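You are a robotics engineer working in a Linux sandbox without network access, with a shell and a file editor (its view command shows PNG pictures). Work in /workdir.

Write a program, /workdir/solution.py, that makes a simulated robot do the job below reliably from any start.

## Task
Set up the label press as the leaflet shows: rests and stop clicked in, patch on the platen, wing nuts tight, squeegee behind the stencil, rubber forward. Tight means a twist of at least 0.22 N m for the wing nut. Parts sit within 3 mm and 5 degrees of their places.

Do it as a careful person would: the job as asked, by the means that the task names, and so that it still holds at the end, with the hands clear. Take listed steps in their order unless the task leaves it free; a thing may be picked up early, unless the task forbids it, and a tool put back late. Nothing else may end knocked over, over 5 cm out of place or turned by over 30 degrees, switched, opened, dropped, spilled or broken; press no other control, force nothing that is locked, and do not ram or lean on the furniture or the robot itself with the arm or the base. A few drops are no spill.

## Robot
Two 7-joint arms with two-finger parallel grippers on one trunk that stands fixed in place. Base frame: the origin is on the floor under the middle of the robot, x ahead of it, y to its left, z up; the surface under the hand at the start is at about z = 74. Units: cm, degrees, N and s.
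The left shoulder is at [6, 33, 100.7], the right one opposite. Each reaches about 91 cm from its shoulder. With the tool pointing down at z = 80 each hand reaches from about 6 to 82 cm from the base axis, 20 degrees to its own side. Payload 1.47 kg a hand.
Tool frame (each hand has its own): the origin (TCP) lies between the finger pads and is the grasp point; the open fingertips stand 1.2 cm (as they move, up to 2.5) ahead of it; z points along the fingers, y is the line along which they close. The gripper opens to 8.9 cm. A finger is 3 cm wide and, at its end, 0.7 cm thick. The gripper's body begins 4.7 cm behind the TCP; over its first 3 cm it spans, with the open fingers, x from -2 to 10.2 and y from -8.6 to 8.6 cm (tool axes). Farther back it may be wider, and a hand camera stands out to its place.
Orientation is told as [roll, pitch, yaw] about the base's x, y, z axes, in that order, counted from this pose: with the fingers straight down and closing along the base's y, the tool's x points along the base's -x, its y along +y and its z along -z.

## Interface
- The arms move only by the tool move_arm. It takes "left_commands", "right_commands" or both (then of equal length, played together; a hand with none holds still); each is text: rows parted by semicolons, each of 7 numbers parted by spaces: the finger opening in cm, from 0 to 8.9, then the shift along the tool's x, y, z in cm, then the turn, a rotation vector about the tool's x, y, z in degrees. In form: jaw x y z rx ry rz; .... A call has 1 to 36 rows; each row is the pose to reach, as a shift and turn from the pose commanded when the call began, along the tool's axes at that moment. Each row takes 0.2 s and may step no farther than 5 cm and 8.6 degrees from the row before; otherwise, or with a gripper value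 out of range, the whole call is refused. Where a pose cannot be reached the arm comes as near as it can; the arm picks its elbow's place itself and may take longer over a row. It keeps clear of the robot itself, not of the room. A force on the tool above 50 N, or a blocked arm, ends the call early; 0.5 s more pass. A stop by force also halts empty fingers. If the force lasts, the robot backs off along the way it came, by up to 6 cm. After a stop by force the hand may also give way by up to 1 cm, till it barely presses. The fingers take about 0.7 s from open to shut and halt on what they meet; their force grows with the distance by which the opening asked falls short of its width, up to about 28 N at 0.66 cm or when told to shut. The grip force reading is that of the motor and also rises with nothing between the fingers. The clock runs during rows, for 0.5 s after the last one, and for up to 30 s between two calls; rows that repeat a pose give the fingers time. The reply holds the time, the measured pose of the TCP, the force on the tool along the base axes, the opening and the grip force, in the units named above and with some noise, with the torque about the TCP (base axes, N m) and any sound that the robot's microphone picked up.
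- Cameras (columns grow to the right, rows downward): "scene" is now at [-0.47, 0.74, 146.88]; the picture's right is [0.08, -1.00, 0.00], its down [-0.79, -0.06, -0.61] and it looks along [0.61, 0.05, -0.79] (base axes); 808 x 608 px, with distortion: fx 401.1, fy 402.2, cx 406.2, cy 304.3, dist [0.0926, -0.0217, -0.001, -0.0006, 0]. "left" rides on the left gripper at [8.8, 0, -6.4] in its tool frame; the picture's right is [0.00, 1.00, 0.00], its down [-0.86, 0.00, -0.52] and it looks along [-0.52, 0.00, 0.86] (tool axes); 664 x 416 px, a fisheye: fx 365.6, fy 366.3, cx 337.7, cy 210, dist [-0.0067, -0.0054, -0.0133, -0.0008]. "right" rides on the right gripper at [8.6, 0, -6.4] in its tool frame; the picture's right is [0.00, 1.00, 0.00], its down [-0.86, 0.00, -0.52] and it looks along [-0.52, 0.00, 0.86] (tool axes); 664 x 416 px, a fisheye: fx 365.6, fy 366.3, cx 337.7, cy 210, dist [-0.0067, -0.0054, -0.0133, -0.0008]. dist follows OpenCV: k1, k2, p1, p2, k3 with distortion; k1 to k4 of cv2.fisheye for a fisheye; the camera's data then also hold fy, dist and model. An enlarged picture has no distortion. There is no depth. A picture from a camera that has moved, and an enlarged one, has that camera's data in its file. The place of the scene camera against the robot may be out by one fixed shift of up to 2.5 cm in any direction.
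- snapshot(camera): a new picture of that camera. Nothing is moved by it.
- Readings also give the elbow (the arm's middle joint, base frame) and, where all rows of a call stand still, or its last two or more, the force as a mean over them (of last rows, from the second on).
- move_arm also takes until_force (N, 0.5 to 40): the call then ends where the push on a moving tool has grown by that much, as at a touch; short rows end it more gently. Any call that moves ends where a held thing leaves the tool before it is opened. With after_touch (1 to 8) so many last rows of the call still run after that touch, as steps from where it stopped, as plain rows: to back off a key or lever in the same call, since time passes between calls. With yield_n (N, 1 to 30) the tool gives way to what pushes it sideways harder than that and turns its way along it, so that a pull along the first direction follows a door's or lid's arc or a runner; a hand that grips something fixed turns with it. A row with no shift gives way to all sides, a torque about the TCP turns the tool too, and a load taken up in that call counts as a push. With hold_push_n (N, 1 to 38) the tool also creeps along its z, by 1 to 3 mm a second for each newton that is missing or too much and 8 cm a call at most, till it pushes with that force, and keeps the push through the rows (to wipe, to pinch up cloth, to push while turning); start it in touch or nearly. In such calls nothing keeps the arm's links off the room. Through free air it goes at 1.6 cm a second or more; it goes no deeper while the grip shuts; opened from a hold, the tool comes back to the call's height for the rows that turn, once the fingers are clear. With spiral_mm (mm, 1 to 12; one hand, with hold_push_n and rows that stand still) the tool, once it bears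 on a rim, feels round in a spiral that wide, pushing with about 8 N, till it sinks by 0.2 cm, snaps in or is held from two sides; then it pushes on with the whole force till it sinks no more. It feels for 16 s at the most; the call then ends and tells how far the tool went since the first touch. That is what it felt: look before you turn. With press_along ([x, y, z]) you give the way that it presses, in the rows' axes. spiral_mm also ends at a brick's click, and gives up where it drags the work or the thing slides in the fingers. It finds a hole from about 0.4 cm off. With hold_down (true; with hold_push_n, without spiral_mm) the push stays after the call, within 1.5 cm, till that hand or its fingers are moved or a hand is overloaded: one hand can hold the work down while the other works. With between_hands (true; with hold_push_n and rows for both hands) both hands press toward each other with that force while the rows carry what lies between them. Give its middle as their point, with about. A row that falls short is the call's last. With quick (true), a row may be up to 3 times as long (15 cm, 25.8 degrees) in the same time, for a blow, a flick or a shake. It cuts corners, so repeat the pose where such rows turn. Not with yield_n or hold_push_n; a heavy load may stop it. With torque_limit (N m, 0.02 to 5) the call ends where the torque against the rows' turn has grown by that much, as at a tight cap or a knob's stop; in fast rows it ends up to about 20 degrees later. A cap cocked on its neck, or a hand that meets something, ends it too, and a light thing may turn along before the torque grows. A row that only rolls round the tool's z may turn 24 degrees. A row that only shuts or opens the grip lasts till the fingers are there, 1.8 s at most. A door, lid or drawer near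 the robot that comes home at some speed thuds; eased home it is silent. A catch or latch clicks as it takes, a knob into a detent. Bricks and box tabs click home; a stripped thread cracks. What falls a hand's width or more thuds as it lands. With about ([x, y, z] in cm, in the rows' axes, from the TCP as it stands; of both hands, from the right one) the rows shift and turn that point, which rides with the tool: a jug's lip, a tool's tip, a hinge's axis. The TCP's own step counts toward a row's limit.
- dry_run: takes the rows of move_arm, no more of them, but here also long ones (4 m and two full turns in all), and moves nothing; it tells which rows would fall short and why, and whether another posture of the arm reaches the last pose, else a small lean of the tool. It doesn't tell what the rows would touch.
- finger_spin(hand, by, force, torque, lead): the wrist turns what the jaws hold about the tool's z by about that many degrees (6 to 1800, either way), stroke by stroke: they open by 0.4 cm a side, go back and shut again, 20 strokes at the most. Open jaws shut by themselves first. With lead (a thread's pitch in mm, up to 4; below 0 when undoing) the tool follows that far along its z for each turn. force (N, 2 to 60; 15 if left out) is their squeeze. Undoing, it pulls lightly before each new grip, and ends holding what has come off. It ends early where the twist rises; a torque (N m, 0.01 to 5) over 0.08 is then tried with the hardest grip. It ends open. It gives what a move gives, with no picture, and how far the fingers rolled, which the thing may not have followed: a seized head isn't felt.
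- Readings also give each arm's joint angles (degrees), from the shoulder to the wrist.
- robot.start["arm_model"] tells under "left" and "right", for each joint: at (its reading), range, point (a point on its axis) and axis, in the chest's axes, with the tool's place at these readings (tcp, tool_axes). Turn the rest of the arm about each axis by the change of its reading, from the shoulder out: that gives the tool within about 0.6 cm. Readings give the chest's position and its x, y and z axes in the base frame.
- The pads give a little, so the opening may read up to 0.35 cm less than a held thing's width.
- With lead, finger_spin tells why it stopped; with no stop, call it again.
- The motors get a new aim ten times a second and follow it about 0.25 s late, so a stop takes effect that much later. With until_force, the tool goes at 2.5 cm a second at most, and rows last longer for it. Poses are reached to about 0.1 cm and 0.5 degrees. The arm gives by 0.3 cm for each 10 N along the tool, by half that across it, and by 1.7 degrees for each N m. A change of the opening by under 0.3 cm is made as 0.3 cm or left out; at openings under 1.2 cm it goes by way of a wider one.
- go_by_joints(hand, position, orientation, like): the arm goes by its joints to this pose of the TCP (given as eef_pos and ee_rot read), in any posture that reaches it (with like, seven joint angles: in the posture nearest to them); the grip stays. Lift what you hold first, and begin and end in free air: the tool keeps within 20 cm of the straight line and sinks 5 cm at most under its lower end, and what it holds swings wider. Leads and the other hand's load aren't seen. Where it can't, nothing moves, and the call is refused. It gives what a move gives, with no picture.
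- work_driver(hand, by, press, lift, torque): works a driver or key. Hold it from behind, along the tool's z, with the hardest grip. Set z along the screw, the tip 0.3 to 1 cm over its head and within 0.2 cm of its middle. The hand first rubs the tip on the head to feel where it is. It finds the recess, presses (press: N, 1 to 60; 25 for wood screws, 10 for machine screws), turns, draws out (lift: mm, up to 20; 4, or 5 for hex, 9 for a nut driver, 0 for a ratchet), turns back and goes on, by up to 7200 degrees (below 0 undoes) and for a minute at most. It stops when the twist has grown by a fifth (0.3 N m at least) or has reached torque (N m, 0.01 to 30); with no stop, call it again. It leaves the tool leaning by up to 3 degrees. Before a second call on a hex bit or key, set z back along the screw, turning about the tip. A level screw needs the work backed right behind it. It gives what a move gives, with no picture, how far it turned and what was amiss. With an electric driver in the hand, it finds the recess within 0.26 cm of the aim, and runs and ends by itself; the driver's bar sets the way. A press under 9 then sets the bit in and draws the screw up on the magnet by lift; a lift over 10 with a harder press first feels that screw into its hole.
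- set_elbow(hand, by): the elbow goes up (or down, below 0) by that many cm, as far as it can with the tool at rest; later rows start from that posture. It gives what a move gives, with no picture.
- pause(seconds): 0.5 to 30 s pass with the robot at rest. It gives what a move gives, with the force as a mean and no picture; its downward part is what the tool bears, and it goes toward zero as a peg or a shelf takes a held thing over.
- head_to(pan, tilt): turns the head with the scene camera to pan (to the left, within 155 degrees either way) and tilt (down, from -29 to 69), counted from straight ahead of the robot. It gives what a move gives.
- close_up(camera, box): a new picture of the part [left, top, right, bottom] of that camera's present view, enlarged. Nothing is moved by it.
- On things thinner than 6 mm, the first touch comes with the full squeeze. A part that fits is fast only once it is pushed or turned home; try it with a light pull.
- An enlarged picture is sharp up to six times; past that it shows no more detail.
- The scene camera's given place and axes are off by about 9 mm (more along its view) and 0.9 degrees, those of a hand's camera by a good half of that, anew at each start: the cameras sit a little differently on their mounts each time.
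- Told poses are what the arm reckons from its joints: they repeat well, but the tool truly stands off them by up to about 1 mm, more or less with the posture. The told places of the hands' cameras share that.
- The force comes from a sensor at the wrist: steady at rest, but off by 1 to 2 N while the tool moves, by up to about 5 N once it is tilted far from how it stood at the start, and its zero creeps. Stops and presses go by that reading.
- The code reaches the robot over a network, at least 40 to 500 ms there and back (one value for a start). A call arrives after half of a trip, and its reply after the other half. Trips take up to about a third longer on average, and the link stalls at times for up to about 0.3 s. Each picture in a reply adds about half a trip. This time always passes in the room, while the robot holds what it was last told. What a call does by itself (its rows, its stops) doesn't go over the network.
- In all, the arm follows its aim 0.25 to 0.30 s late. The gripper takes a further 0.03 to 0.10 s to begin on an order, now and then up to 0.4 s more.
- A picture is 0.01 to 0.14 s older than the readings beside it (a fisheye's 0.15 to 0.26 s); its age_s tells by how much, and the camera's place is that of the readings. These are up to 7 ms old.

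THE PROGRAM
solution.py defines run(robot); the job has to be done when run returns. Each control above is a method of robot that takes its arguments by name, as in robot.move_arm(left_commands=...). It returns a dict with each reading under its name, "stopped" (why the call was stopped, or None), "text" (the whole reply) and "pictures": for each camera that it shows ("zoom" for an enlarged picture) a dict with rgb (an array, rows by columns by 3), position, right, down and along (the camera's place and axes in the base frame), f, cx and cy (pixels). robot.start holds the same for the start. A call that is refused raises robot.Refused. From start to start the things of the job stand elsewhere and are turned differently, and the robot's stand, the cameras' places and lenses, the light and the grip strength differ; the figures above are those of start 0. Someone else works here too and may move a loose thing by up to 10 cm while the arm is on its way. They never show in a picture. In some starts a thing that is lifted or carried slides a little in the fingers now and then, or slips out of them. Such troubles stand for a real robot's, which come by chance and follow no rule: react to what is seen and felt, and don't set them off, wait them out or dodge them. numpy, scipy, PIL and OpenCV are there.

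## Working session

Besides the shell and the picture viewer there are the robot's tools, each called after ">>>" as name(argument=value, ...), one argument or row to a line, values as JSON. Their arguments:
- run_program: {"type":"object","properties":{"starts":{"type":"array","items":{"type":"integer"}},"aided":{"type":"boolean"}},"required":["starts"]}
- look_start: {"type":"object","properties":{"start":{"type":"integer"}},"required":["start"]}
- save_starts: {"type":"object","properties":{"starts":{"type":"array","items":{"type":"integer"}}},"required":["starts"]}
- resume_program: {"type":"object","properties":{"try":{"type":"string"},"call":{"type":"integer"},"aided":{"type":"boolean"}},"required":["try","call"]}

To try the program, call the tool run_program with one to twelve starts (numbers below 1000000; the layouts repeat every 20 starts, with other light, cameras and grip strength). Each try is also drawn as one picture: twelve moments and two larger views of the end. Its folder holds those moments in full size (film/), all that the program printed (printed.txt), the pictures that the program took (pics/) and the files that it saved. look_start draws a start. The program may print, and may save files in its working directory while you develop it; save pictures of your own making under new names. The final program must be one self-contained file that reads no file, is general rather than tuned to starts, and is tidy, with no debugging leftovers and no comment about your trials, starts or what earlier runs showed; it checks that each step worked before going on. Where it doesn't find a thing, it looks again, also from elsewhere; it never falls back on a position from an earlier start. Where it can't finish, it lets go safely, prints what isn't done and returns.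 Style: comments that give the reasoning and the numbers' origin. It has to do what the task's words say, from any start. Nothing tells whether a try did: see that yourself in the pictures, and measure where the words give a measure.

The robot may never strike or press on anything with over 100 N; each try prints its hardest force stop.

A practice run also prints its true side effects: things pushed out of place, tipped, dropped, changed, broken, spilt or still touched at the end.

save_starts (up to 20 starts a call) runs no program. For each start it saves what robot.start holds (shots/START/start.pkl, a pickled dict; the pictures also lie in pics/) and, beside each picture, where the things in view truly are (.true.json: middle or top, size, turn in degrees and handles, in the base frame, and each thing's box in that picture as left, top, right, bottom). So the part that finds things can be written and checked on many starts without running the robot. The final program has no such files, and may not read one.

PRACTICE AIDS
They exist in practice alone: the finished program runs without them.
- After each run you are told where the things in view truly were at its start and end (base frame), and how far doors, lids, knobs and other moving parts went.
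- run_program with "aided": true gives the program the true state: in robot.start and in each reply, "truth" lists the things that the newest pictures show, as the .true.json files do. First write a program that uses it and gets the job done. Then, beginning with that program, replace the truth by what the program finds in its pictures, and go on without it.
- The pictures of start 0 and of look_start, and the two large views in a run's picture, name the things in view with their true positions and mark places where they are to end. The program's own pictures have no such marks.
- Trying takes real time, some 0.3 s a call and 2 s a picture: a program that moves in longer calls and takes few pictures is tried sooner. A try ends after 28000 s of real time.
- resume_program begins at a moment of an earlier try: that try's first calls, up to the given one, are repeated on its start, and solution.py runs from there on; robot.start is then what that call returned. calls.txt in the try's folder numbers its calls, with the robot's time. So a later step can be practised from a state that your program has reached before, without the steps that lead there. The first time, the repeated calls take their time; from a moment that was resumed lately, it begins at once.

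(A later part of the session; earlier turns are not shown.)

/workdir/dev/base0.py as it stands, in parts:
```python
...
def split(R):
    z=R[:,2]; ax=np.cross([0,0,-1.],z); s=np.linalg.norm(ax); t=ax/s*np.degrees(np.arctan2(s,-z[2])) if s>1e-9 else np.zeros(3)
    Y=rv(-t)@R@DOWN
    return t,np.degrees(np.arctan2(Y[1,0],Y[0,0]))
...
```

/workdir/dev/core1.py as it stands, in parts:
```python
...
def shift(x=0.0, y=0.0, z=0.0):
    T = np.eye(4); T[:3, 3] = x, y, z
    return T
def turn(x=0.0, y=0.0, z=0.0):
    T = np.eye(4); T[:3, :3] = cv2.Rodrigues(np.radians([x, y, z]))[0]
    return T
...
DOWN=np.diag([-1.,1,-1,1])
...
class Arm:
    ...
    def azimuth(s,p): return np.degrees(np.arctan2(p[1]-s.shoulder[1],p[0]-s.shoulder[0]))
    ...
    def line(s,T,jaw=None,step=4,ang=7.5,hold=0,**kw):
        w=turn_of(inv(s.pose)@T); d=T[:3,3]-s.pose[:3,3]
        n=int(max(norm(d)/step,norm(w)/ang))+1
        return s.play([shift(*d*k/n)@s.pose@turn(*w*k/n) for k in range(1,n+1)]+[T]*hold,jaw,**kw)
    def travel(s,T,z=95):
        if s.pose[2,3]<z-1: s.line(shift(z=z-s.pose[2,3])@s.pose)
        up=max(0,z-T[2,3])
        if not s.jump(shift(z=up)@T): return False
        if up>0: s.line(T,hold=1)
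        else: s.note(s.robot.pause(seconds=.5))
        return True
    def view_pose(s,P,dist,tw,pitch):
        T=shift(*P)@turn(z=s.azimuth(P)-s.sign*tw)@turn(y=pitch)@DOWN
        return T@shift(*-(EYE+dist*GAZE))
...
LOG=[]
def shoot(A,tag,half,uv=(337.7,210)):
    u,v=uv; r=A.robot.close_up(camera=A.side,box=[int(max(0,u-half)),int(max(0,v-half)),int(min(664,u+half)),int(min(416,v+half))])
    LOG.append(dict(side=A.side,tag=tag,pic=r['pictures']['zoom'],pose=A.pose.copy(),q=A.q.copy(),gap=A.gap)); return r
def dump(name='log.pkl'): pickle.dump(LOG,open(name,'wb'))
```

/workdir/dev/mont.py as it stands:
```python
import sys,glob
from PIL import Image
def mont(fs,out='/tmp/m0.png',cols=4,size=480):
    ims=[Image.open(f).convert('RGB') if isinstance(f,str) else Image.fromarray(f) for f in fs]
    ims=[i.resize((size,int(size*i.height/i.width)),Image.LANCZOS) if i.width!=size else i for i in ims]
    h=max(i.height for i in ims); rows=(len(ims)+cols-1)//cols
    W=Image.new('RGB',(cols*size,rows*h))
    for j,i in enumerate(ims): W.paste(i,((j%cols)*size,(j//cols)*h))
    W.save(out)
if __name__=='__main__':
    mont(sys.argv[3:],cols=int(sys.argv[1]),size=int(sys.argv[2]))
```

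View /tmp/m0.png

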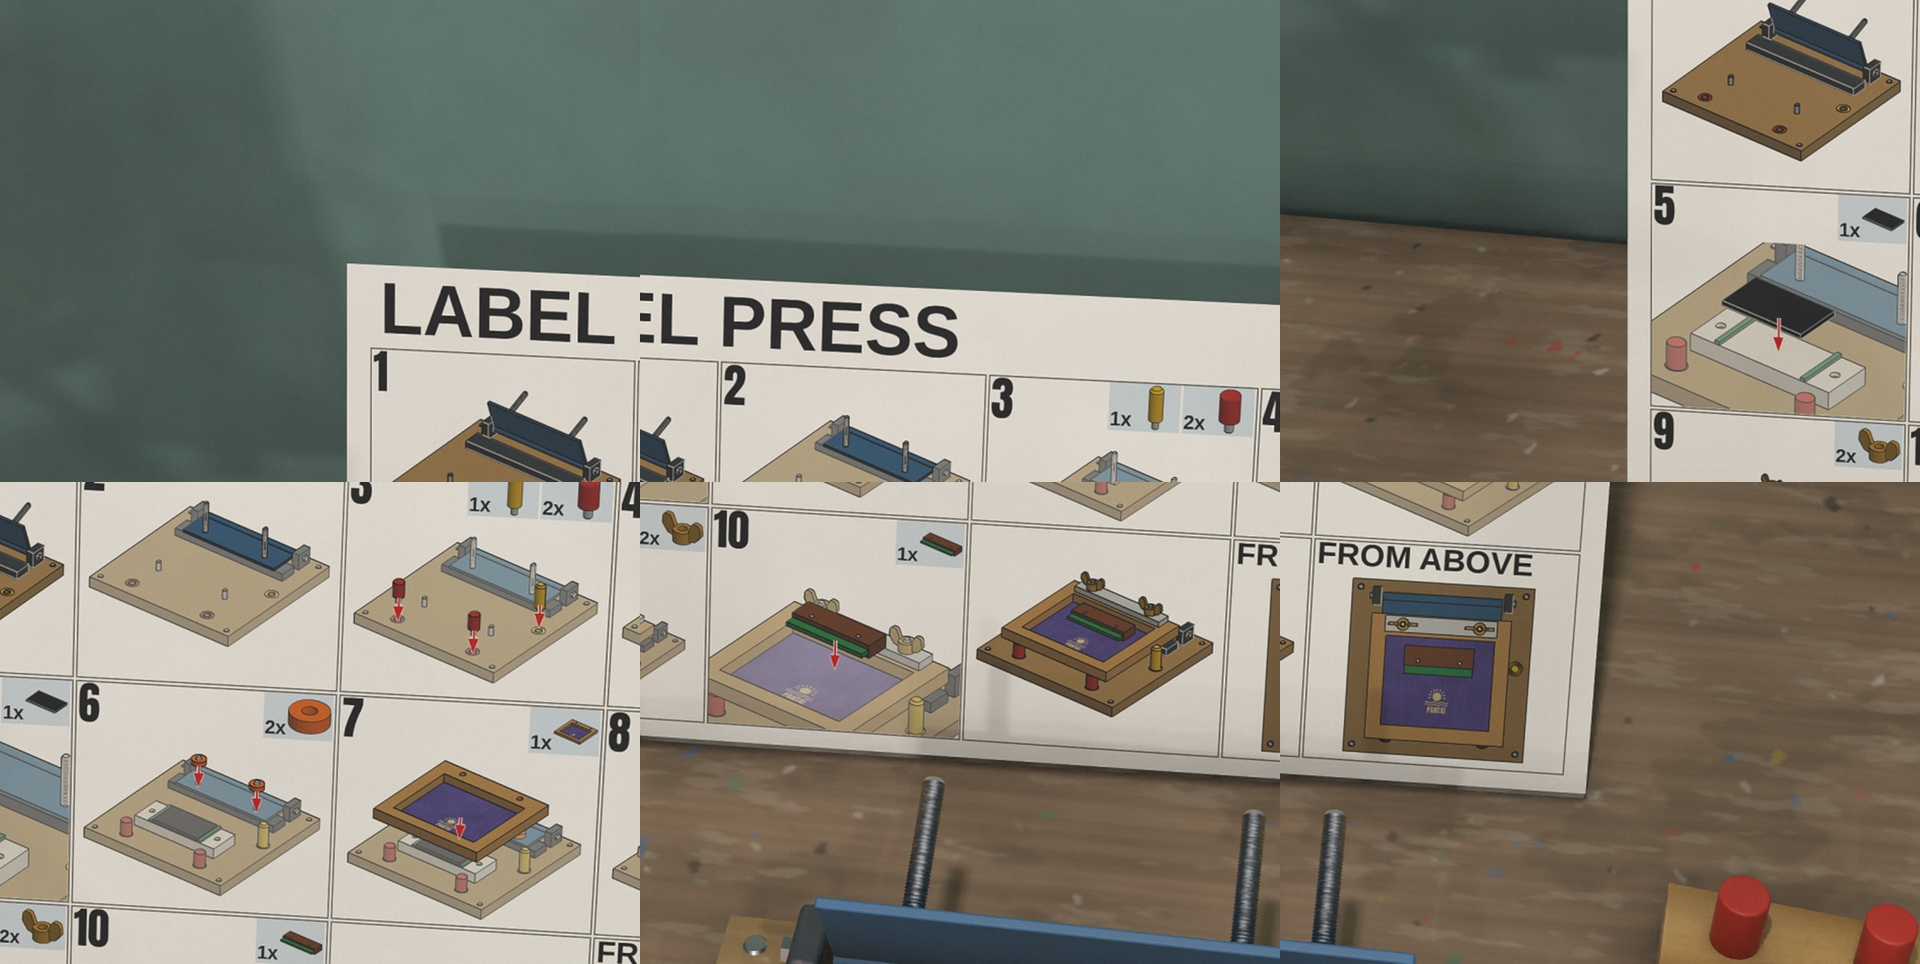

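View /workdir/start0/pics/000_scene.png

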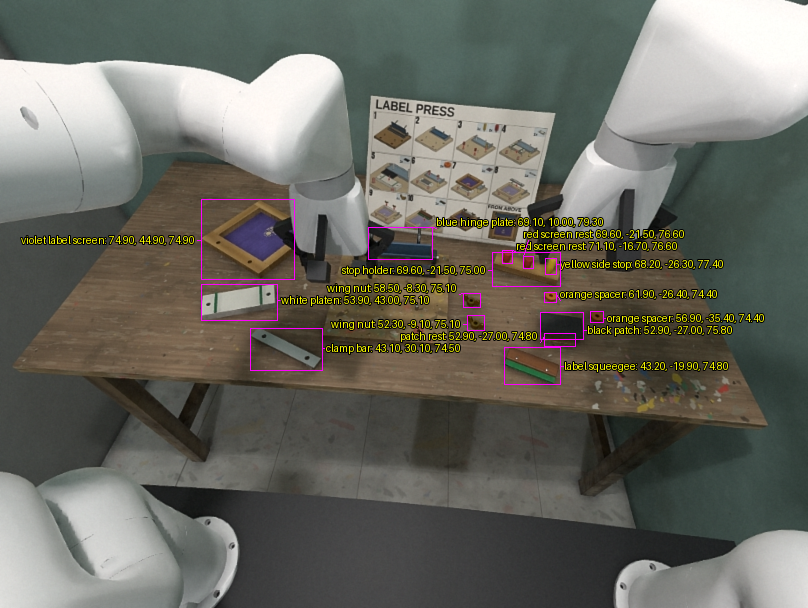

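```bash
cd /workdir; ls shots/0 shots/0/pics; python3 - <<'E'
import json,glob
t=json.load(open(glob.glob('shots/0/pics/*scene*.true.json')[0]))
print(type(t)); 
for e in (t if isinstance(t,list) else t['things']): print(e)
E
```

```text
shots/0:
pics
start.pkl

shots/0/pics:
000_left.json
000_left.png
000_left.true.json
000_right.json
000_right.png
000_right.true.json
000_scene.json
000_scene.png
000_scene.true.json
<class 'dict'>
{'name': 'white platen', 'centre': [53.9, 43.0, 75.1], 'size': [15.0, 5.6, 2.2], 'yaw': -72.0, 'tilt': 0, 'foot_top_z': [74.0, 76.1], 'box': [201, 284, 277, 320]}
{'name': 'black patch', 'centre': [52.9, -27.0, 75.8], 'size': [8.5, 5.2, 0.5], 'yaw': -96.0, 'tilt': 0, 'foot_top_z': [75.6, 76.1], 'box': [540, 312, 583, 339]}
{'name': 'orange spacer', 'centre': [56.9, -35.4, 74.4], 'size': [2.4, 2.4, 0.8], 'yaw': -55.0, 'tilt': 0, 'foot_top_z': [74.0, 74.8], 'box': [590, 311, 603, 322]}
{'name': 'orange spacer', 'centre': [61.9, -26.4, 74.4], 'size': [2.4, 2.4, 0.8], 'yaw': 126.0, 'tilt': 0, 'foot_top_z': [74.0, 74.8], 'box': [544, 292, 556, 302]}
{'name': 'violet label screen', 'centre': [74.9, 44.9, 74.9], 'size': [20.0, 18.8, 1.8], 'yaw': 59.0, 'tilt': 0, 'foot_top_z': [74.0, 75.8], 'box': [201, 199, 294, 279]}
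{'name': 'clamp bar', 'centre': [43.1, 30.1, 74.5], 'size': [16.0, 2.4, 1.0], 'yaw': 66.0, 'tilt': 0, 'foot_top_z': [74.0, 75.0], 'box': [250, 328, 322, 370]}
{'name': 'label squeegee', 'centre': [43.2, -19.9, 74.8], 'size': [10.0, 4.2, 1.6], 'yaw': 70.0, 'tilt': 0, 'foot_top_z': [74.0, 75.6], 'box': [504, 347, 560, 384]}
{'name': 'red screen rest', 'centre': [71.1, -16.7, 76.6], 'size': [1.8, 1.8, 3.7], 'yaw': -107.0, 'tilt': 0, 'foot_top_z': [74.8, 78.5], 'box': [502, 250, 512, 263]}
{'name': 'red screen rest', 'centre': [69.6, -21.5, 76.6], 'size': [1.8, 1.8, 3.7], 'yaw': -107.0, 'tilt': 0, 'foot_top_z': [74.8, 78.5], 'box': [523, 256, 533, 268]}
{'name': 'yellow side stop', 'centre': [68.2, -26.3, 77.4], 'size': [1.6, 1.6, 5.2], 'yaw': -107.0, 'tilt': 0, 'foot_top_z': [74.8, 80.0], 'box': [545, 258, 556, 274]}
{'name': 'wing nut', 'centre': [58.5, -8.3, 75.1], 'size': [4.2, 1.8, 2.3], 'yaw': -117.0, 'tilt': 0, 'foot_top_z': [74.0, 76.3], 'box': [463, 293, 480, 307]}
{'name': 'wing nut', 'centre': [52.3, -9.1, 75.1], 'size': [4.2, 1.8, 2.3], 'yaw': -124.0, 'tilt': 0, 'foot_top_z': [74.0, 76.3], 'box': [467, 315, 484, 330]}
{'name': 'blue hinge plate', 'centre': [69.1, 10.0, 79.3], 'handles': [[67.9, 10.0, 82.0]], 'moves': 'turns', 'axis': [0.0, 1.0, 0.0], 'pivot': [69.6, 10.0, 77.3], 'now': 70.0, 'shut_open': [0.0, 70.0], 'box': [368, 227, 432, 259]}
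{'name': 'patch rest', 'centre': [52.9, -27.0, 74.8], 'size': [6.0, 7.0, 1.6], 'yaw': -96.0, 'tilt': 0, 'foot_top_z': [74.0, 75.6], 'box': [544, 333, 575, 346]}
{'name': 'stop holder', 'centre': [69.6, -21.5, 75.0], 'size': [15.0, 4.0, 2.0], 'yaw': -107.0, 'tilt': 0, 'foot_top_z': [74.0, 76.0], 'box': [492, 252, 560, 286]}
```

```bash
cd /workdir/dev; cat > maps.py <<'E'
import json,glob,numpy as np,cv2
from mont import mont
def truth(s):
    out={}
    for d in [f'../shots/{k}' for k in range(2100) if k%20==s%20]:
        for f in glob.glob(d+'/pics/*.true.json'):
            t=json.load(open(f)); t=t if isinstance(t,list) else t['things']
            for e in t: out[(e['name'],tuple(e['centre'][:2]))]=e
    return list(out.values())
if __name__=='__main__':
  ims=[]
  C={'white':(200,200,200),'black':(0,0,0),'orange':(255,120,0),'violet':(120,60,200),'clamp':(90,90,90),'label':(0,150,0),'red':(255,0,0),'yellow':(200,200,0),'wing':(150,110,0),'patch':(180,140,90),'stop':(180,140,90)}
  for s in range(20):
    im=np.full((320,480,3),255,np.uint8); k=3.7
    px=lambda p:(int(240-p[1]*k),int(320-(p[0]-12)*k))
    for sy in (33,-33): cv2.circle(im,px((6,sy)),int(70*k),(200,230,255),1)
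    T=truth(s)
    for e in T:
        if 'pivot' in e:
            x,y,_=e['pivot']; cv2.rectangle(im,px((x+3,y+13)),px((x-23.5,y-13)),(0,0,255),1); continue
        c=np.array(e['centre'][:2]); a=np.radians(e['yaw']); R=np.array([[np.cos(a),-np.sin(a)],[np.sin(a),np.cos(a)]])
        P=[c+R@(np.array(v)*e['size'][:2]/2) for v in((1,1),(1,-1),(-1,-1),(-1,1))]
        col=C.get(e['name'].split()[0],(255,0,255))
        cv2.polylines(im,[np.array([px(p) for p in P])],True,col,2 if e['tilt']<45 else 1)
        if e['tilt']>45 : cv2.circle(im,px(c),14,(255,0,255),1)
        if e['name'].startswith(('violet','label')): cv2.line(im,px(c),px(c+R@[0,6]),col,1)
    cv2.putText(im,f'{s} n={len(T)}',(4,16),0,.6,(0,0,0),1); cv2.rectangle(im,(0,0),(479,319),(0,0,0),1)
    ims.append(im)
  mont(ims,cols=4,size=480)
E
python3 maps.py
```

```text
(no output)
```

View /tmp/m0.png

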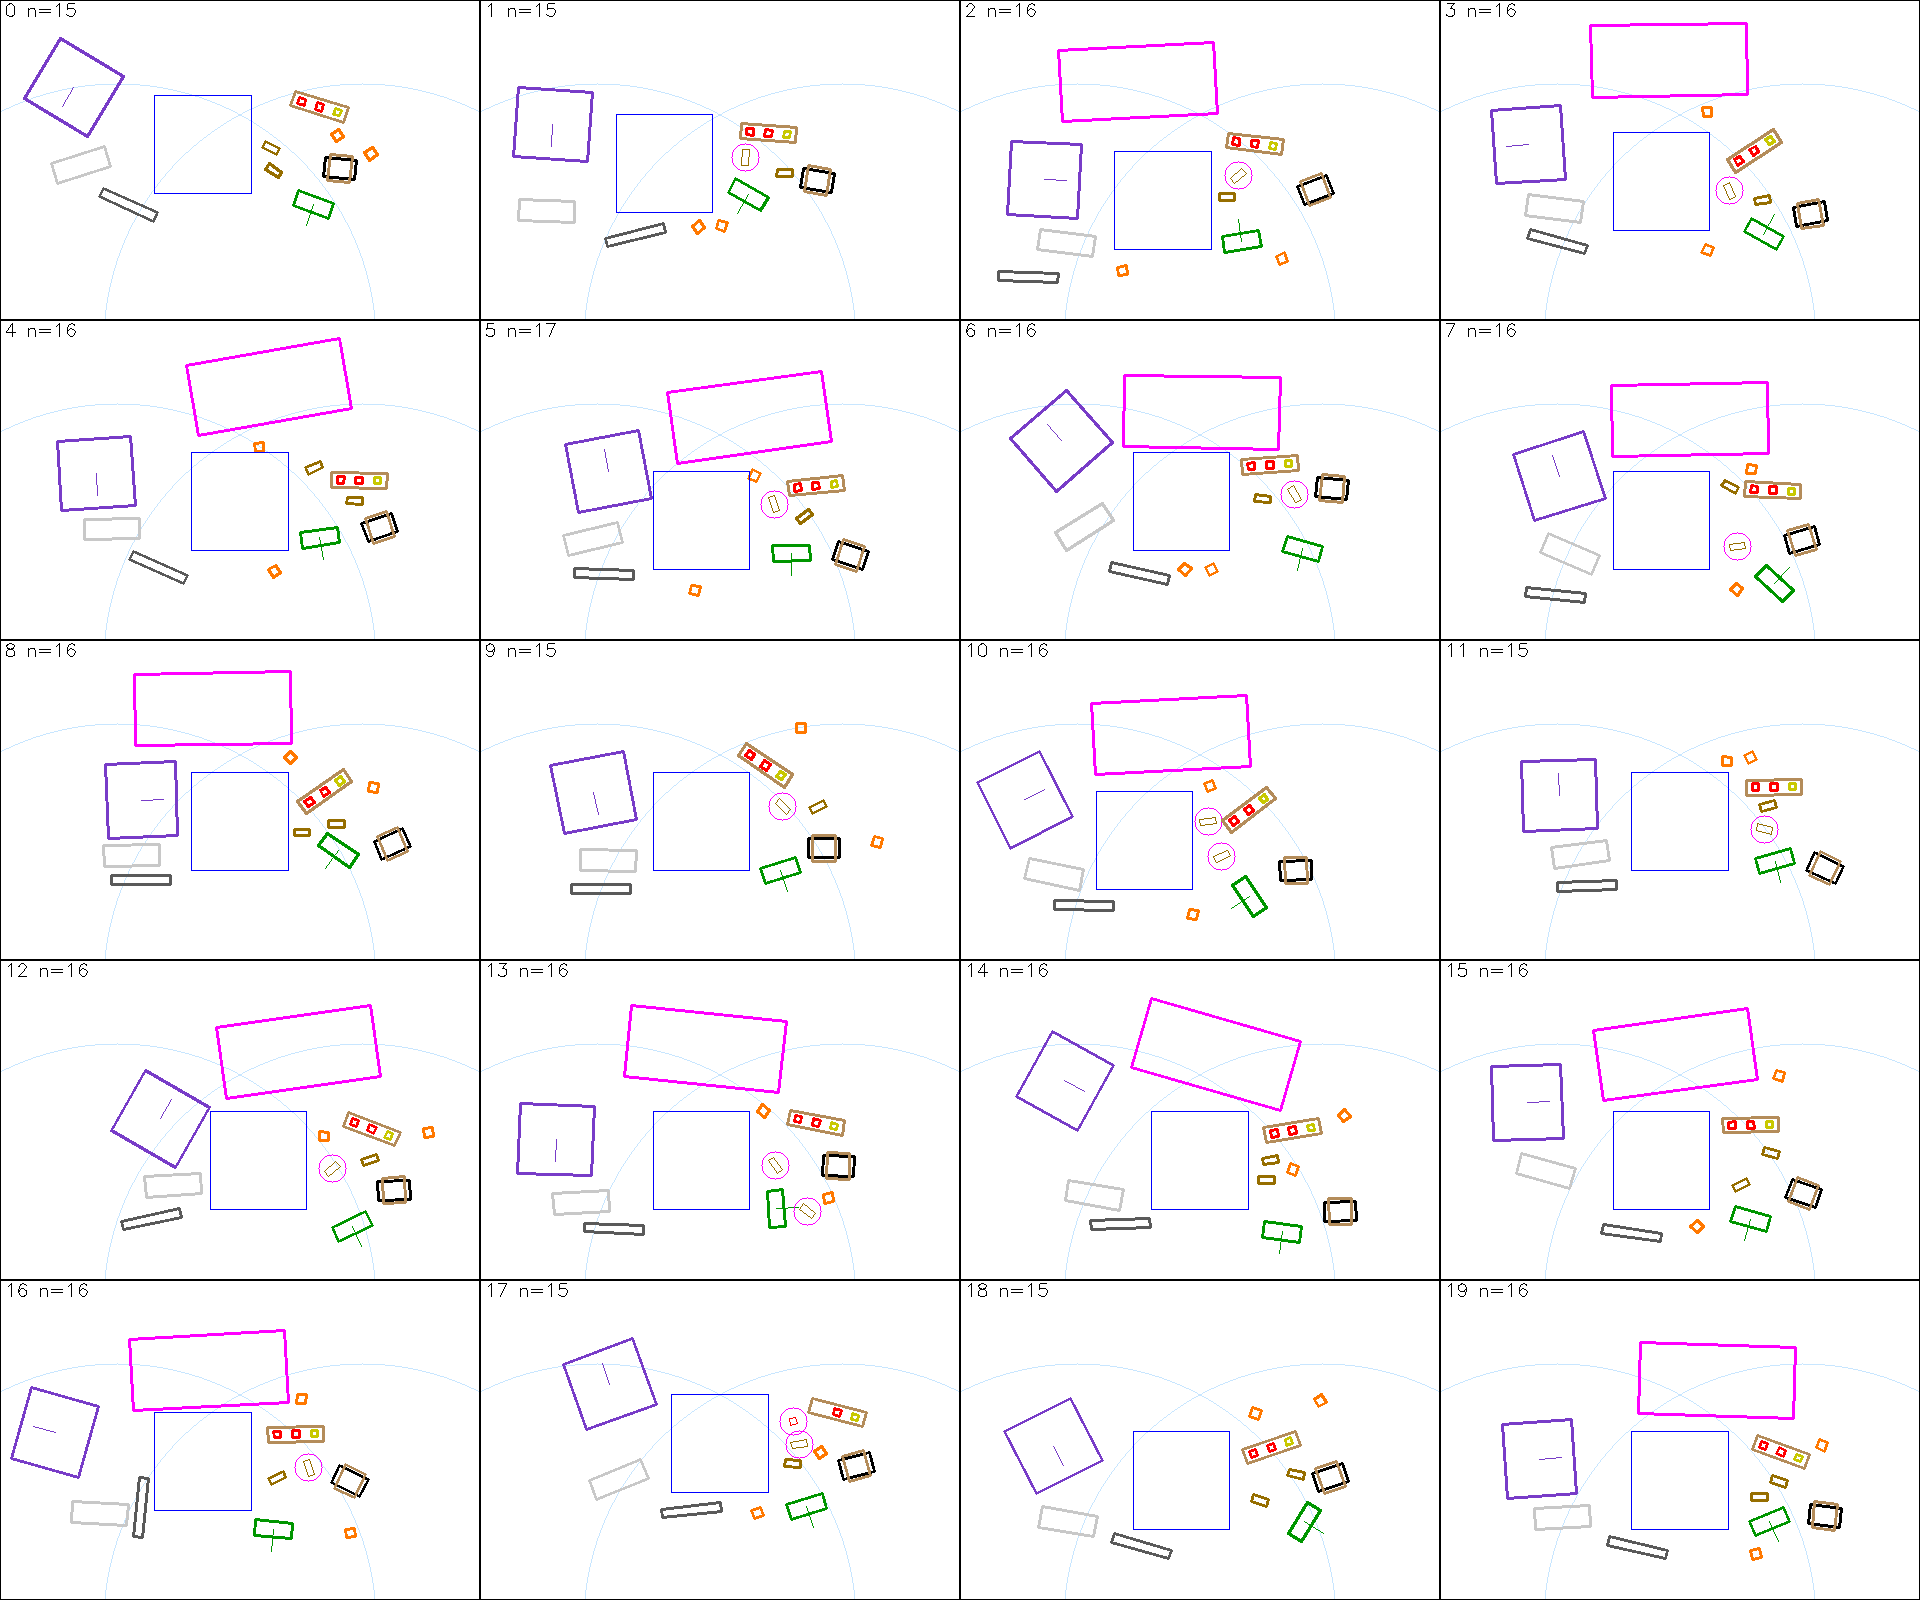

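```bash
cd /workdir/dev; python3 - <<'E'
import pickle,numpy as np
from mont import mont
L=pickle.load(open('../runs/007_start17/log.pkl','rb'))
print([(i,l['tag'],l['side'][0]) for i,l in enumerate(L)], L[0].keys())
ims=[l['pic']['rgb'] for l in L if l['tag'] not in('survey','press')]
mont(ims[:15],cols=5,size=390)
E
```

```text
Traceback (most recent call last):
  File "<stdin>", line 4, in <module>
TypeError: 'NoneType' object is not subscriptable
```

View /tmp/m0.png

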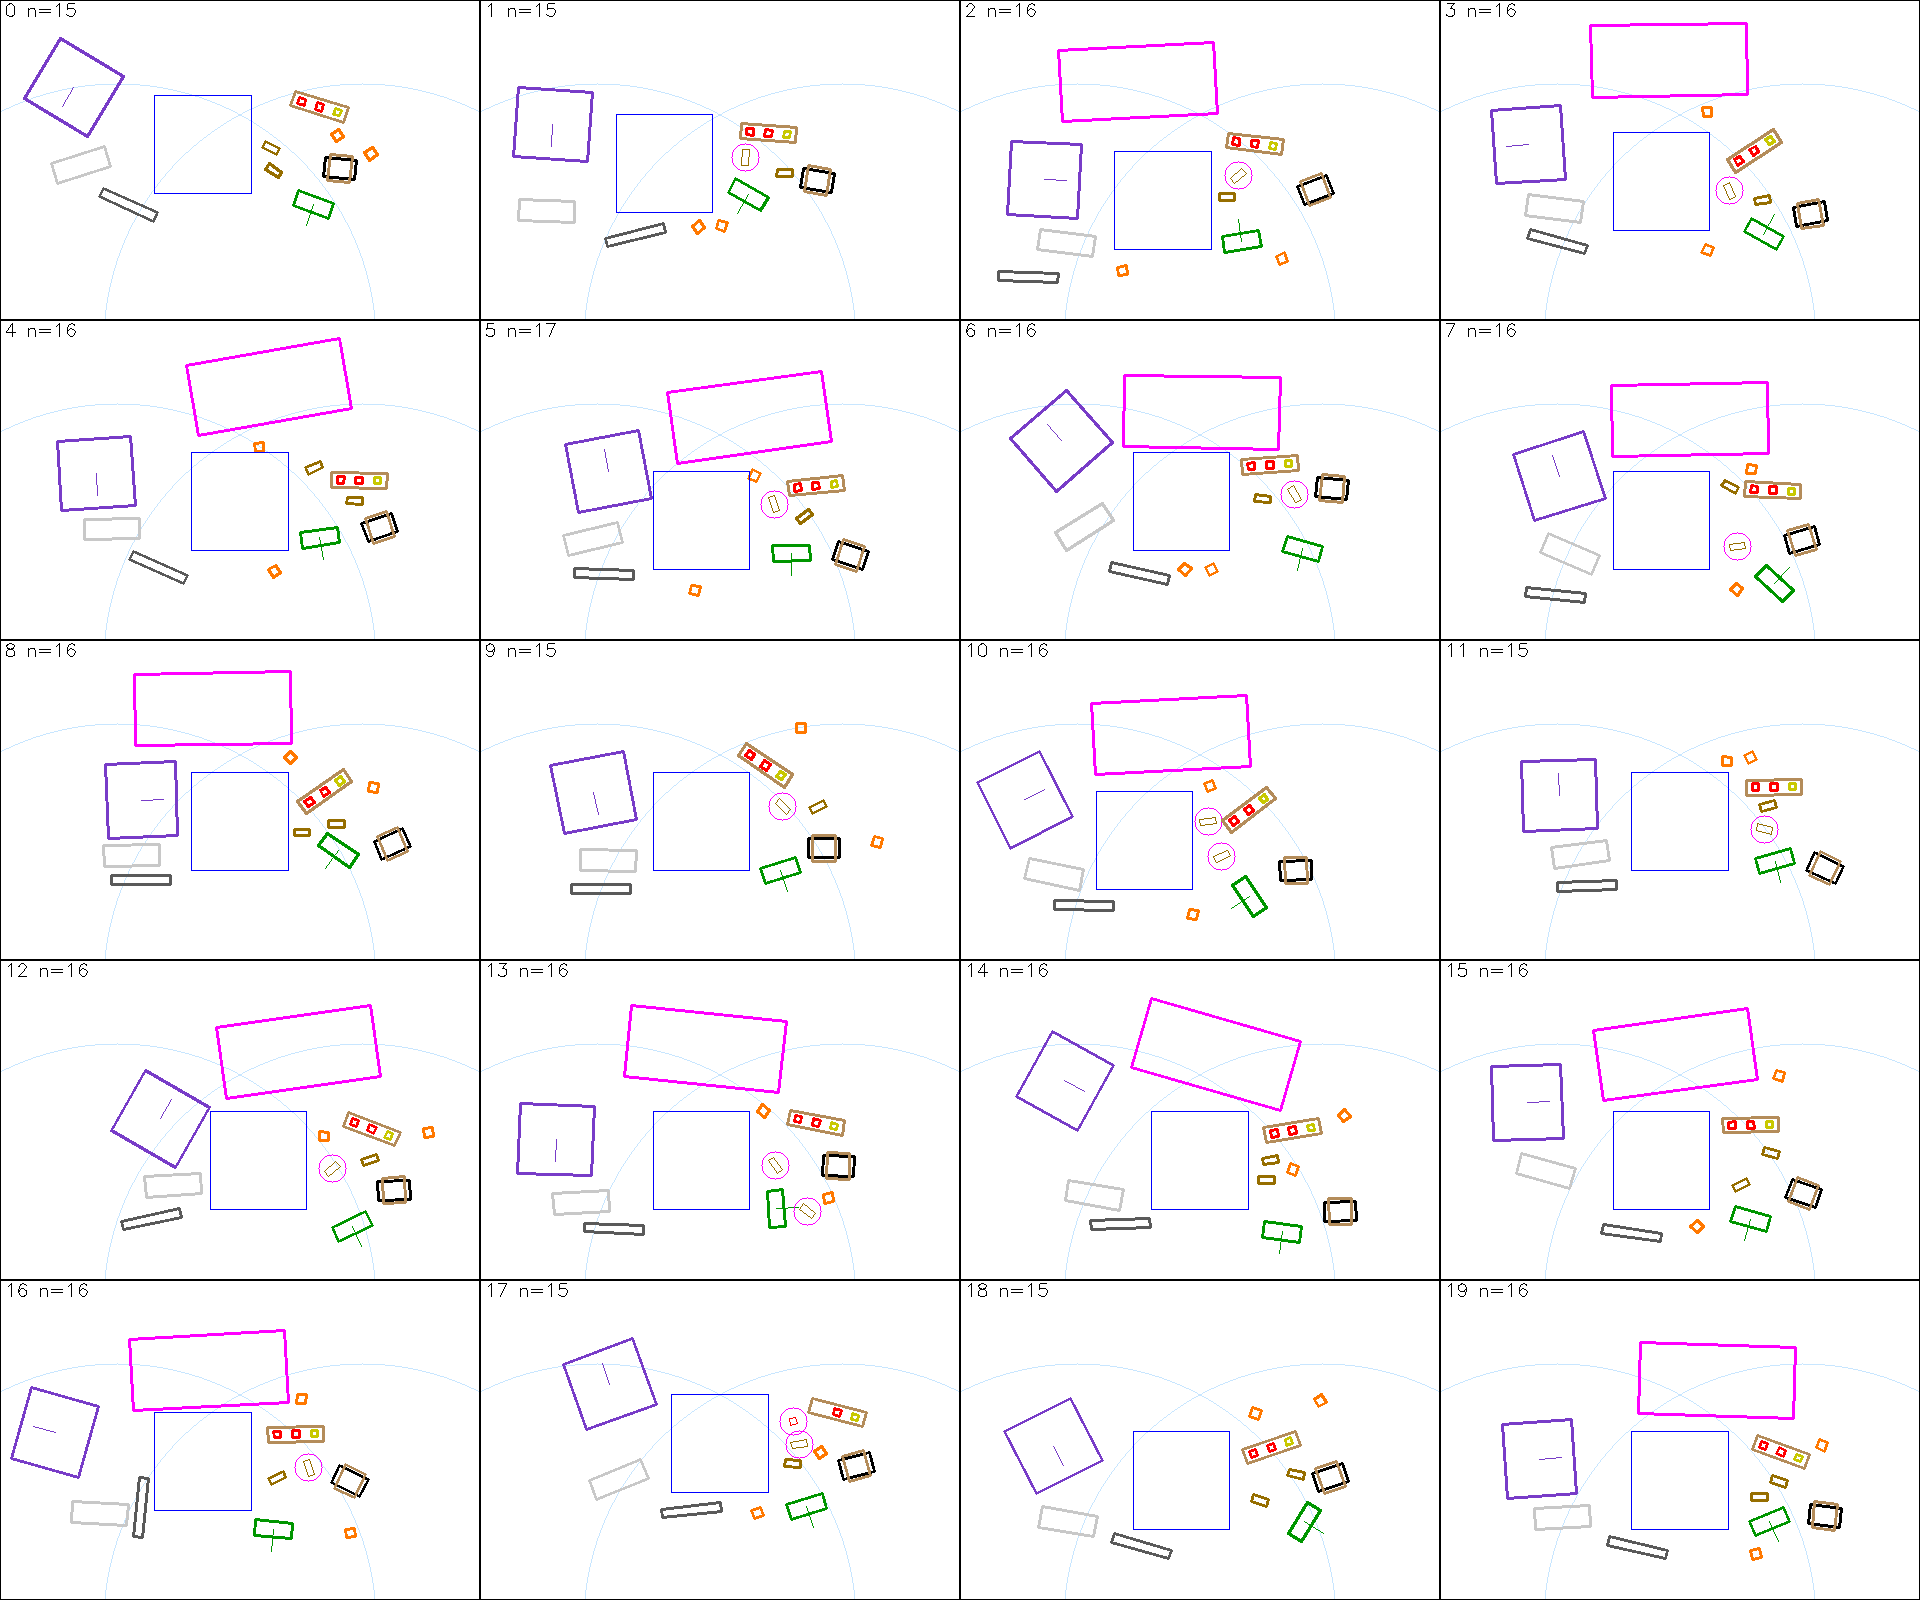

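```bash
cd /workdir/dev; python3 - <<'E'
import pickle,numpy as np
s=pickle.load(open('../shots/17/start.pkl','rb'))
m=s['arm_model']['right']; print(m['range']); print([k for k in s if 'joint' in k]); print(s["right joints allow a turn about the tool's z of"] if "right joints allow a turn about the tool's z of" in s else None)
from maps import truth
for e in truth(17): print({k:v for k,v in e.items() if k!='box'})
E
cat > e3.py <<'E'
def run(robot):
    sys.stdout=open('log.txt','w')
    L=Arm(robot,'left'); R=Arm(robot,'right'); TR={}
    def snap(A,tag,half):
        r=shoot(A,tag,half)
        for e in r.get('truth',[]): TR[(e['name'],round(e['centre'][0]),round(e['centre'][1]))]=e
    def park(A): A.travel(shift(28,-42*A.sign,100)@turn(z=-45*A.sign)@DOWN)
    for A,B in((R,L),(L,R)):
        park(B)
        for x,y,yaw in ((38,32,10),(58,28,-5),(38,8,-10)):
            A.travel(shift(x,-y*A.sign,106)@turn(z=A.azimuth((x,-y*A.sign))-A.sign*15)@DOWN); snap(A,'survey',272)
    piv=[e for e in TR.values() if 'pivot' in e][0]['pivot']
    for A,B in((L,R),(R,L)):
        park(B)
        for tw,pitch,dist,dx in ((20,0,28,-12),(90,10,26,-14),(180,0,26,-18),(270,10,26,-14),(340,0,24,-10),(20,-10,22,-3),(60,-10,22,-3)):
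            if A.travel(A.view_pose((piv[0]+dx,piv[1],76),dist,tw,pitch)): snap(A,'press',200)
        for e in list(TR.values()):
            c=e['centre']
            if 'size' not in e or 'leaf' in e['name'] or 'patch rest' in e['name'] or (c[1]>piv[1])!=(A is L): continue
            s=max(e['size']); dist=max(19,1.25*s)
            for tw,pitch in ((20,-10),(110,0),(250,0),(20,31)):
                if c[0]>62 and tw in(110,250): tw=(60 if tw==110 else 300)
                if A.travel(A.view_pose(c,dist,tw,pitch),z=90): snap(A,e['name'],min(200,365*np.arctan((.6*s+1.5)/dist)))
    LOG.append(TR); dump()
E
cat core1.py e3.py > ../solution.py
```

```text
[[-175.0, 175.0], [-116.0, 118.0], [-175.0, 175.0], [-3.0, 181.0], [-175.0, 175.0], [-95.0, 178.0], [-175.0, 175.0]]
['left_joint angles', 'right_joint angles']
None
{'name': 'white platen', 'centre': [44.6, 27.4, 75.1], 'size': [15.0, 5.6, 2.2], 'yaw': -68.0, 'tilt': 0, 'foot_top_z': [74.0, 76.1]}
{'name': 'black patch', 'centre': [48.2, -36.9, 75.8], 'size': [8.5, 5.2, 0.5], 'yaw': -75.0, 'tilt': 0, 'foot_top_z': [75.6, 76.1]}
{'name': 'orange spacer', 'centre': [51.9, -27.2, 74.4], 'size': [2.4, 2.4, 0.8], 'yaw': -143.0, 'tilt': 0, 'foot_top_z': [74.0, 74.8]}
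{'name': 'orange spacer', 'centre': [35.5, -10.1, 74.4], 'size': [2.4, 2.4, 0.8], 'yaw': 20.0, 'tilt': 0, 'foot_top_z': [74.0, 74.8]}
{'name': 'violet label screen', 'centre': [70.3, 29.8, 74.9], 'size': [20.0, 18.8, 1.8], 'yaw': -70.0, 'tilt': 0, 'foot_top_z': [74.0, 75.8]}
{'name': 'clamp bar', 'centre': [36.2, 7.8, 74.5], 'size': [16.0, 2.4, 1.0], 'yaw': -84.0, 'tilt': 0, 'foot_top_z': [74.0, 75.0]}
{'name': 'label squeegee', 'centre': [37.3, -23.5, 74.8], 'size': [10.0, 4.2, 1.6], 'yaw': 107.0, 'tilt': 0, 'foot_top_z': [74.0, 75.6]}
{'name': 'red screen rest', 'centre': [60.3, -19.8, 74.9], 'size': [1.8, 1.8, 3.7], 'yaw': 10.0, 'tilt': 90, 'foot_top_z': [74.0, 75.8]}
{'name': 'red screen rest', 'centre': [62.7, -31.7, 76.6], 'size': [1.8, 1.8, 3.7], 'yaw': -105.0, 'tilt': 0, 'foot_top_z': [74.8, 78.5]}
{'name': 'yellow side stop', 'centre': [61.4, -36.5, 77.4], 'size': [1.6, 1.6, 5.2], 'yaw': -105.0, 'tilt': 0, 'foot_top_z': [74.8, 80.0]}
{'name': 'wing nut', 'centre': [48.9, -19.7, 75.1], 'size': [4.2, 1.8, 2.3], 'yaw': -95.0, 'tilt': 0, 'foot_top_z': [74.0, 76.3]}
{'name': 'wing nut', 'centre': [54.1, -21.4, 74.9], 'size': [4.2, 1.8, 2.3], 'yaw': -80.0, 'tilt': 90, 'foot_top_z': [74.0, 75.8]}
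{'name': 'patch rest', 'centre': [48.2, -36.9, 74.8], 'size': [6.0, 7.0, 1.6], 'yaw': -75.0, 'tilt': 0, 'foot_top_z': [74.0, 75.6]}
{'name': 'blue hinge plate', 'centre': [64.1, 0.0, 79.3], 'handles': [[62.9, 0.0, 82.0]], 'moves': 'turns', 'axis': [0.0, 1.0, 0.0], 'pivot': [64.6, 0.0, 77.3], 'now': 70.0, 'shut_open': [0.0, 70.0]}
{'name': 'stop holder', 'centre': [62.7, -31.7, 75.0], 'size': [15.0, 4.0, 2.0], 'yaw': -105.0, 'tilt': 0, 'foot_top_z': [74.0, 76.0]}
```

>>> run_program(
  starts=[17],
  aided=true,
)

```text
start 17: the program ran to its end; ended at 419 s after 268 calls; force stops 0; side effects: none; picture: runs/009_start17/film.png
truly, at the start (base frame, cm): white platen middle [44.6, 27.4, 75.1], turned -68.0 degrees; black patch middle [48.2, -36.9, 75.8], turned -75.0 degrees; orange spacer middle [51.9, -27.2, 74.4], turned -143.0 degrees; orange spacer middle [35.5, -10.1, 74.4], turned 20.0 degrees; violet label screen middle [70.3, 29.8, 74.9], turned -70.0 degrees; clamp bar middle [36.2, 7.8, 74.5], turned -84.0 degrees; label squeegee middle [37.3, -23.5, 74.8], turned 107.0 degrees; red screen rest middle [60.3, -19.8, 74.9], turned 10.0 degrees; red screen rest middle [62.7, -31.7, 76.6], turned -105.0 degrees; yellow side stop middle [61.4, -36.5, 77.4], turned -105.0 degrees; wing nut middle [48.9, -19.7, 75.1], turned -95.0 degrees; wing nut middle [54.1, -21.4, 74.9], turned -80.0 degrees; patch rest middle [48.2, -36.9, 74.8], turned -75.0 degrees; blue hinge plate middle [64.1, 0.0, 79.3], turned to 70.0 degrees (shut 0.0, open 70.0); stop holder middle [62.7, -31.7, 75.0], turned -105.0 degrees
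truly, at the end (base frame, cm): white platen middle [44.6, 27.4, 75.1], turned -68.0 degrees; black patch middle [48.2, -36.9, 75.8], turned -75.0 degrees; orange spacer middle [51.9, -27.2, 74.4], turned -143.0 degrees; orange spacer middle [35.5, -10.1, 74.4], turned 20.0 degrees; violet label screen middle [70.3, 29.8, 74.9], turned -70.0 degrees; clamp bar middle [36.2, 7.8, 74.5], turned -84.0 degrees; label squeegee middle [37.3, -23.5, 74.8], turned 107.0 degrees; red screen rest middle [60.3, -19.8, 74.9], turned 10.0 degrees; red screen rest middle [62.7, -31.7, 76.6], turned -105.0 degrees; yellow side stop middle [61.4, -36.5, 77.4], turned -105.0 degrees; wing nut middle [48.9, -19.7, 75.1], turned -95.0 degrees; wing nut middle [54.1, -21.4, 74.9], turned -80.0 degrees; stop holder middle [62.7, -31.7, 75.0], turned -105.0 degrees; patch rest middle [48.2, -36.9, 74.8], turned -75.0 degrees; press leaflet middle [81.7, -11.3, 87.3], turned -99.0 degrees; blue hinge plate middle [64.1, 0.0, 79.3], turned to 70.0 degrees (shut 0.0, open 70.0)
truly, parts that move: blue hinge plate turns from 0 (shut) to 70 (open) degrees: 70 at the start, 70 to 70 on the way, 70 at the end
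```

```bash
cd /workdir/dev; grep -v '^jump' ../runs/009_start17/log.txt | head -20; python3 - <<'E'
import pickle,numpy as np
from mont import mont
L=pickle.load(open('../runs/009_start17/log.pkl','rb'))[:-1]
print([(i,l['tag'][:9],l['side'][0]) for i,l in enumerate(L)])
ims=[l['pic']['rgb'] for l in L if l['tag'] in('wing nut','red screen rest','label squeegee')]
mont(ims[:20],cols=5,size=390)
E
```

```text
no ik [74.11 30.98 90.  ]
no ik [ 64.28 -20.24  90.  ]
no ik [ 66.49 -32.98  90.  ]
no ik [ 65.07 -38.1   90.  ]
no ik [ 66.49 -32.98  90.  ]
[(0, 'survey', 'r'), (1, 'survey', 'r'), (2, 'survey', 'r'), (3, 'survey', 'l'), (4, 'survey', 'l'), (5, 'survey', 'l'), (6, 'press', 'l'), (7, 'press', 'l'), (8, 'press', 'l'), (9, 'press', 'l'), (10, 'press', 'l'), (11, 'press', 'l'), (12, 'press', 'l'), (13, 'white pla', 'l'), (14, 'white pla', 'l'), (15, 'white pla', 'l'), (16, 'white pla', 'l'), (17, 'violet la', 'l'), (18, 'violet la', 'l'), (19, 'violet la', 'l'), (20, 'clamp bar', 'l'), (21, 'clamp bar', 'l'), (22, 'clamp bar', 'l'), (23, 'clamp bar', 'l'), (24, 'press', 'r'), (25, 'press', 'r'), (26, 'press', 'r'), (27, 'press', 'r'), (28, 'press', 'r'), (29, 'press', 'r'), (30, 'press', 'r'), (31, 'black pat', 'r'), (32, 'black pat', 'r'), (33, 'black pat', 'r'), (34, 'black pat', 'r'), (35, 'orange sp', 'r'), (36, 'orange sp', 'r'), (37, 'orange sp', 'r'), (38, 'orange sp', 'r'), (39, 'orange sp', 'r'), (40, 'orange sp', 'r'), (41, 'orange sp', 'r'), (42, 'orange sp', 'r'), (43, 'label squ', 'r'), (44, 'label squ', 'r'), (45, 'label squ', 'r'), (46, 'label squ', 'r'), (47, 'red scree', 'r'), (48, 'red scree', 'r'), (49, 'red scree', 'r'), (50, 'red scree', 'r'), (51, 'red scree', 'r'), (52, 'red scree', 'r'), (53, 'yellow si', 'r'), (54, 'yellow si', 'r'), (55, 'yellow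 si', 'r'), (56, 'wing nut', 'r'), (57, 'wing nut', 'r'), (58, 'wing nut', 'r'), (59, 'wing nut', 'r'), (60, 'wing nut', 'r'), (61, 'wing nut', 'r'), (62, 'wing nut', 'r'), (63, 'wing nut', 'r'), (64, 'stop hold', 'r'), (65, 'stop hold', 'r'), (66, 'stop hold', 'r')]
```

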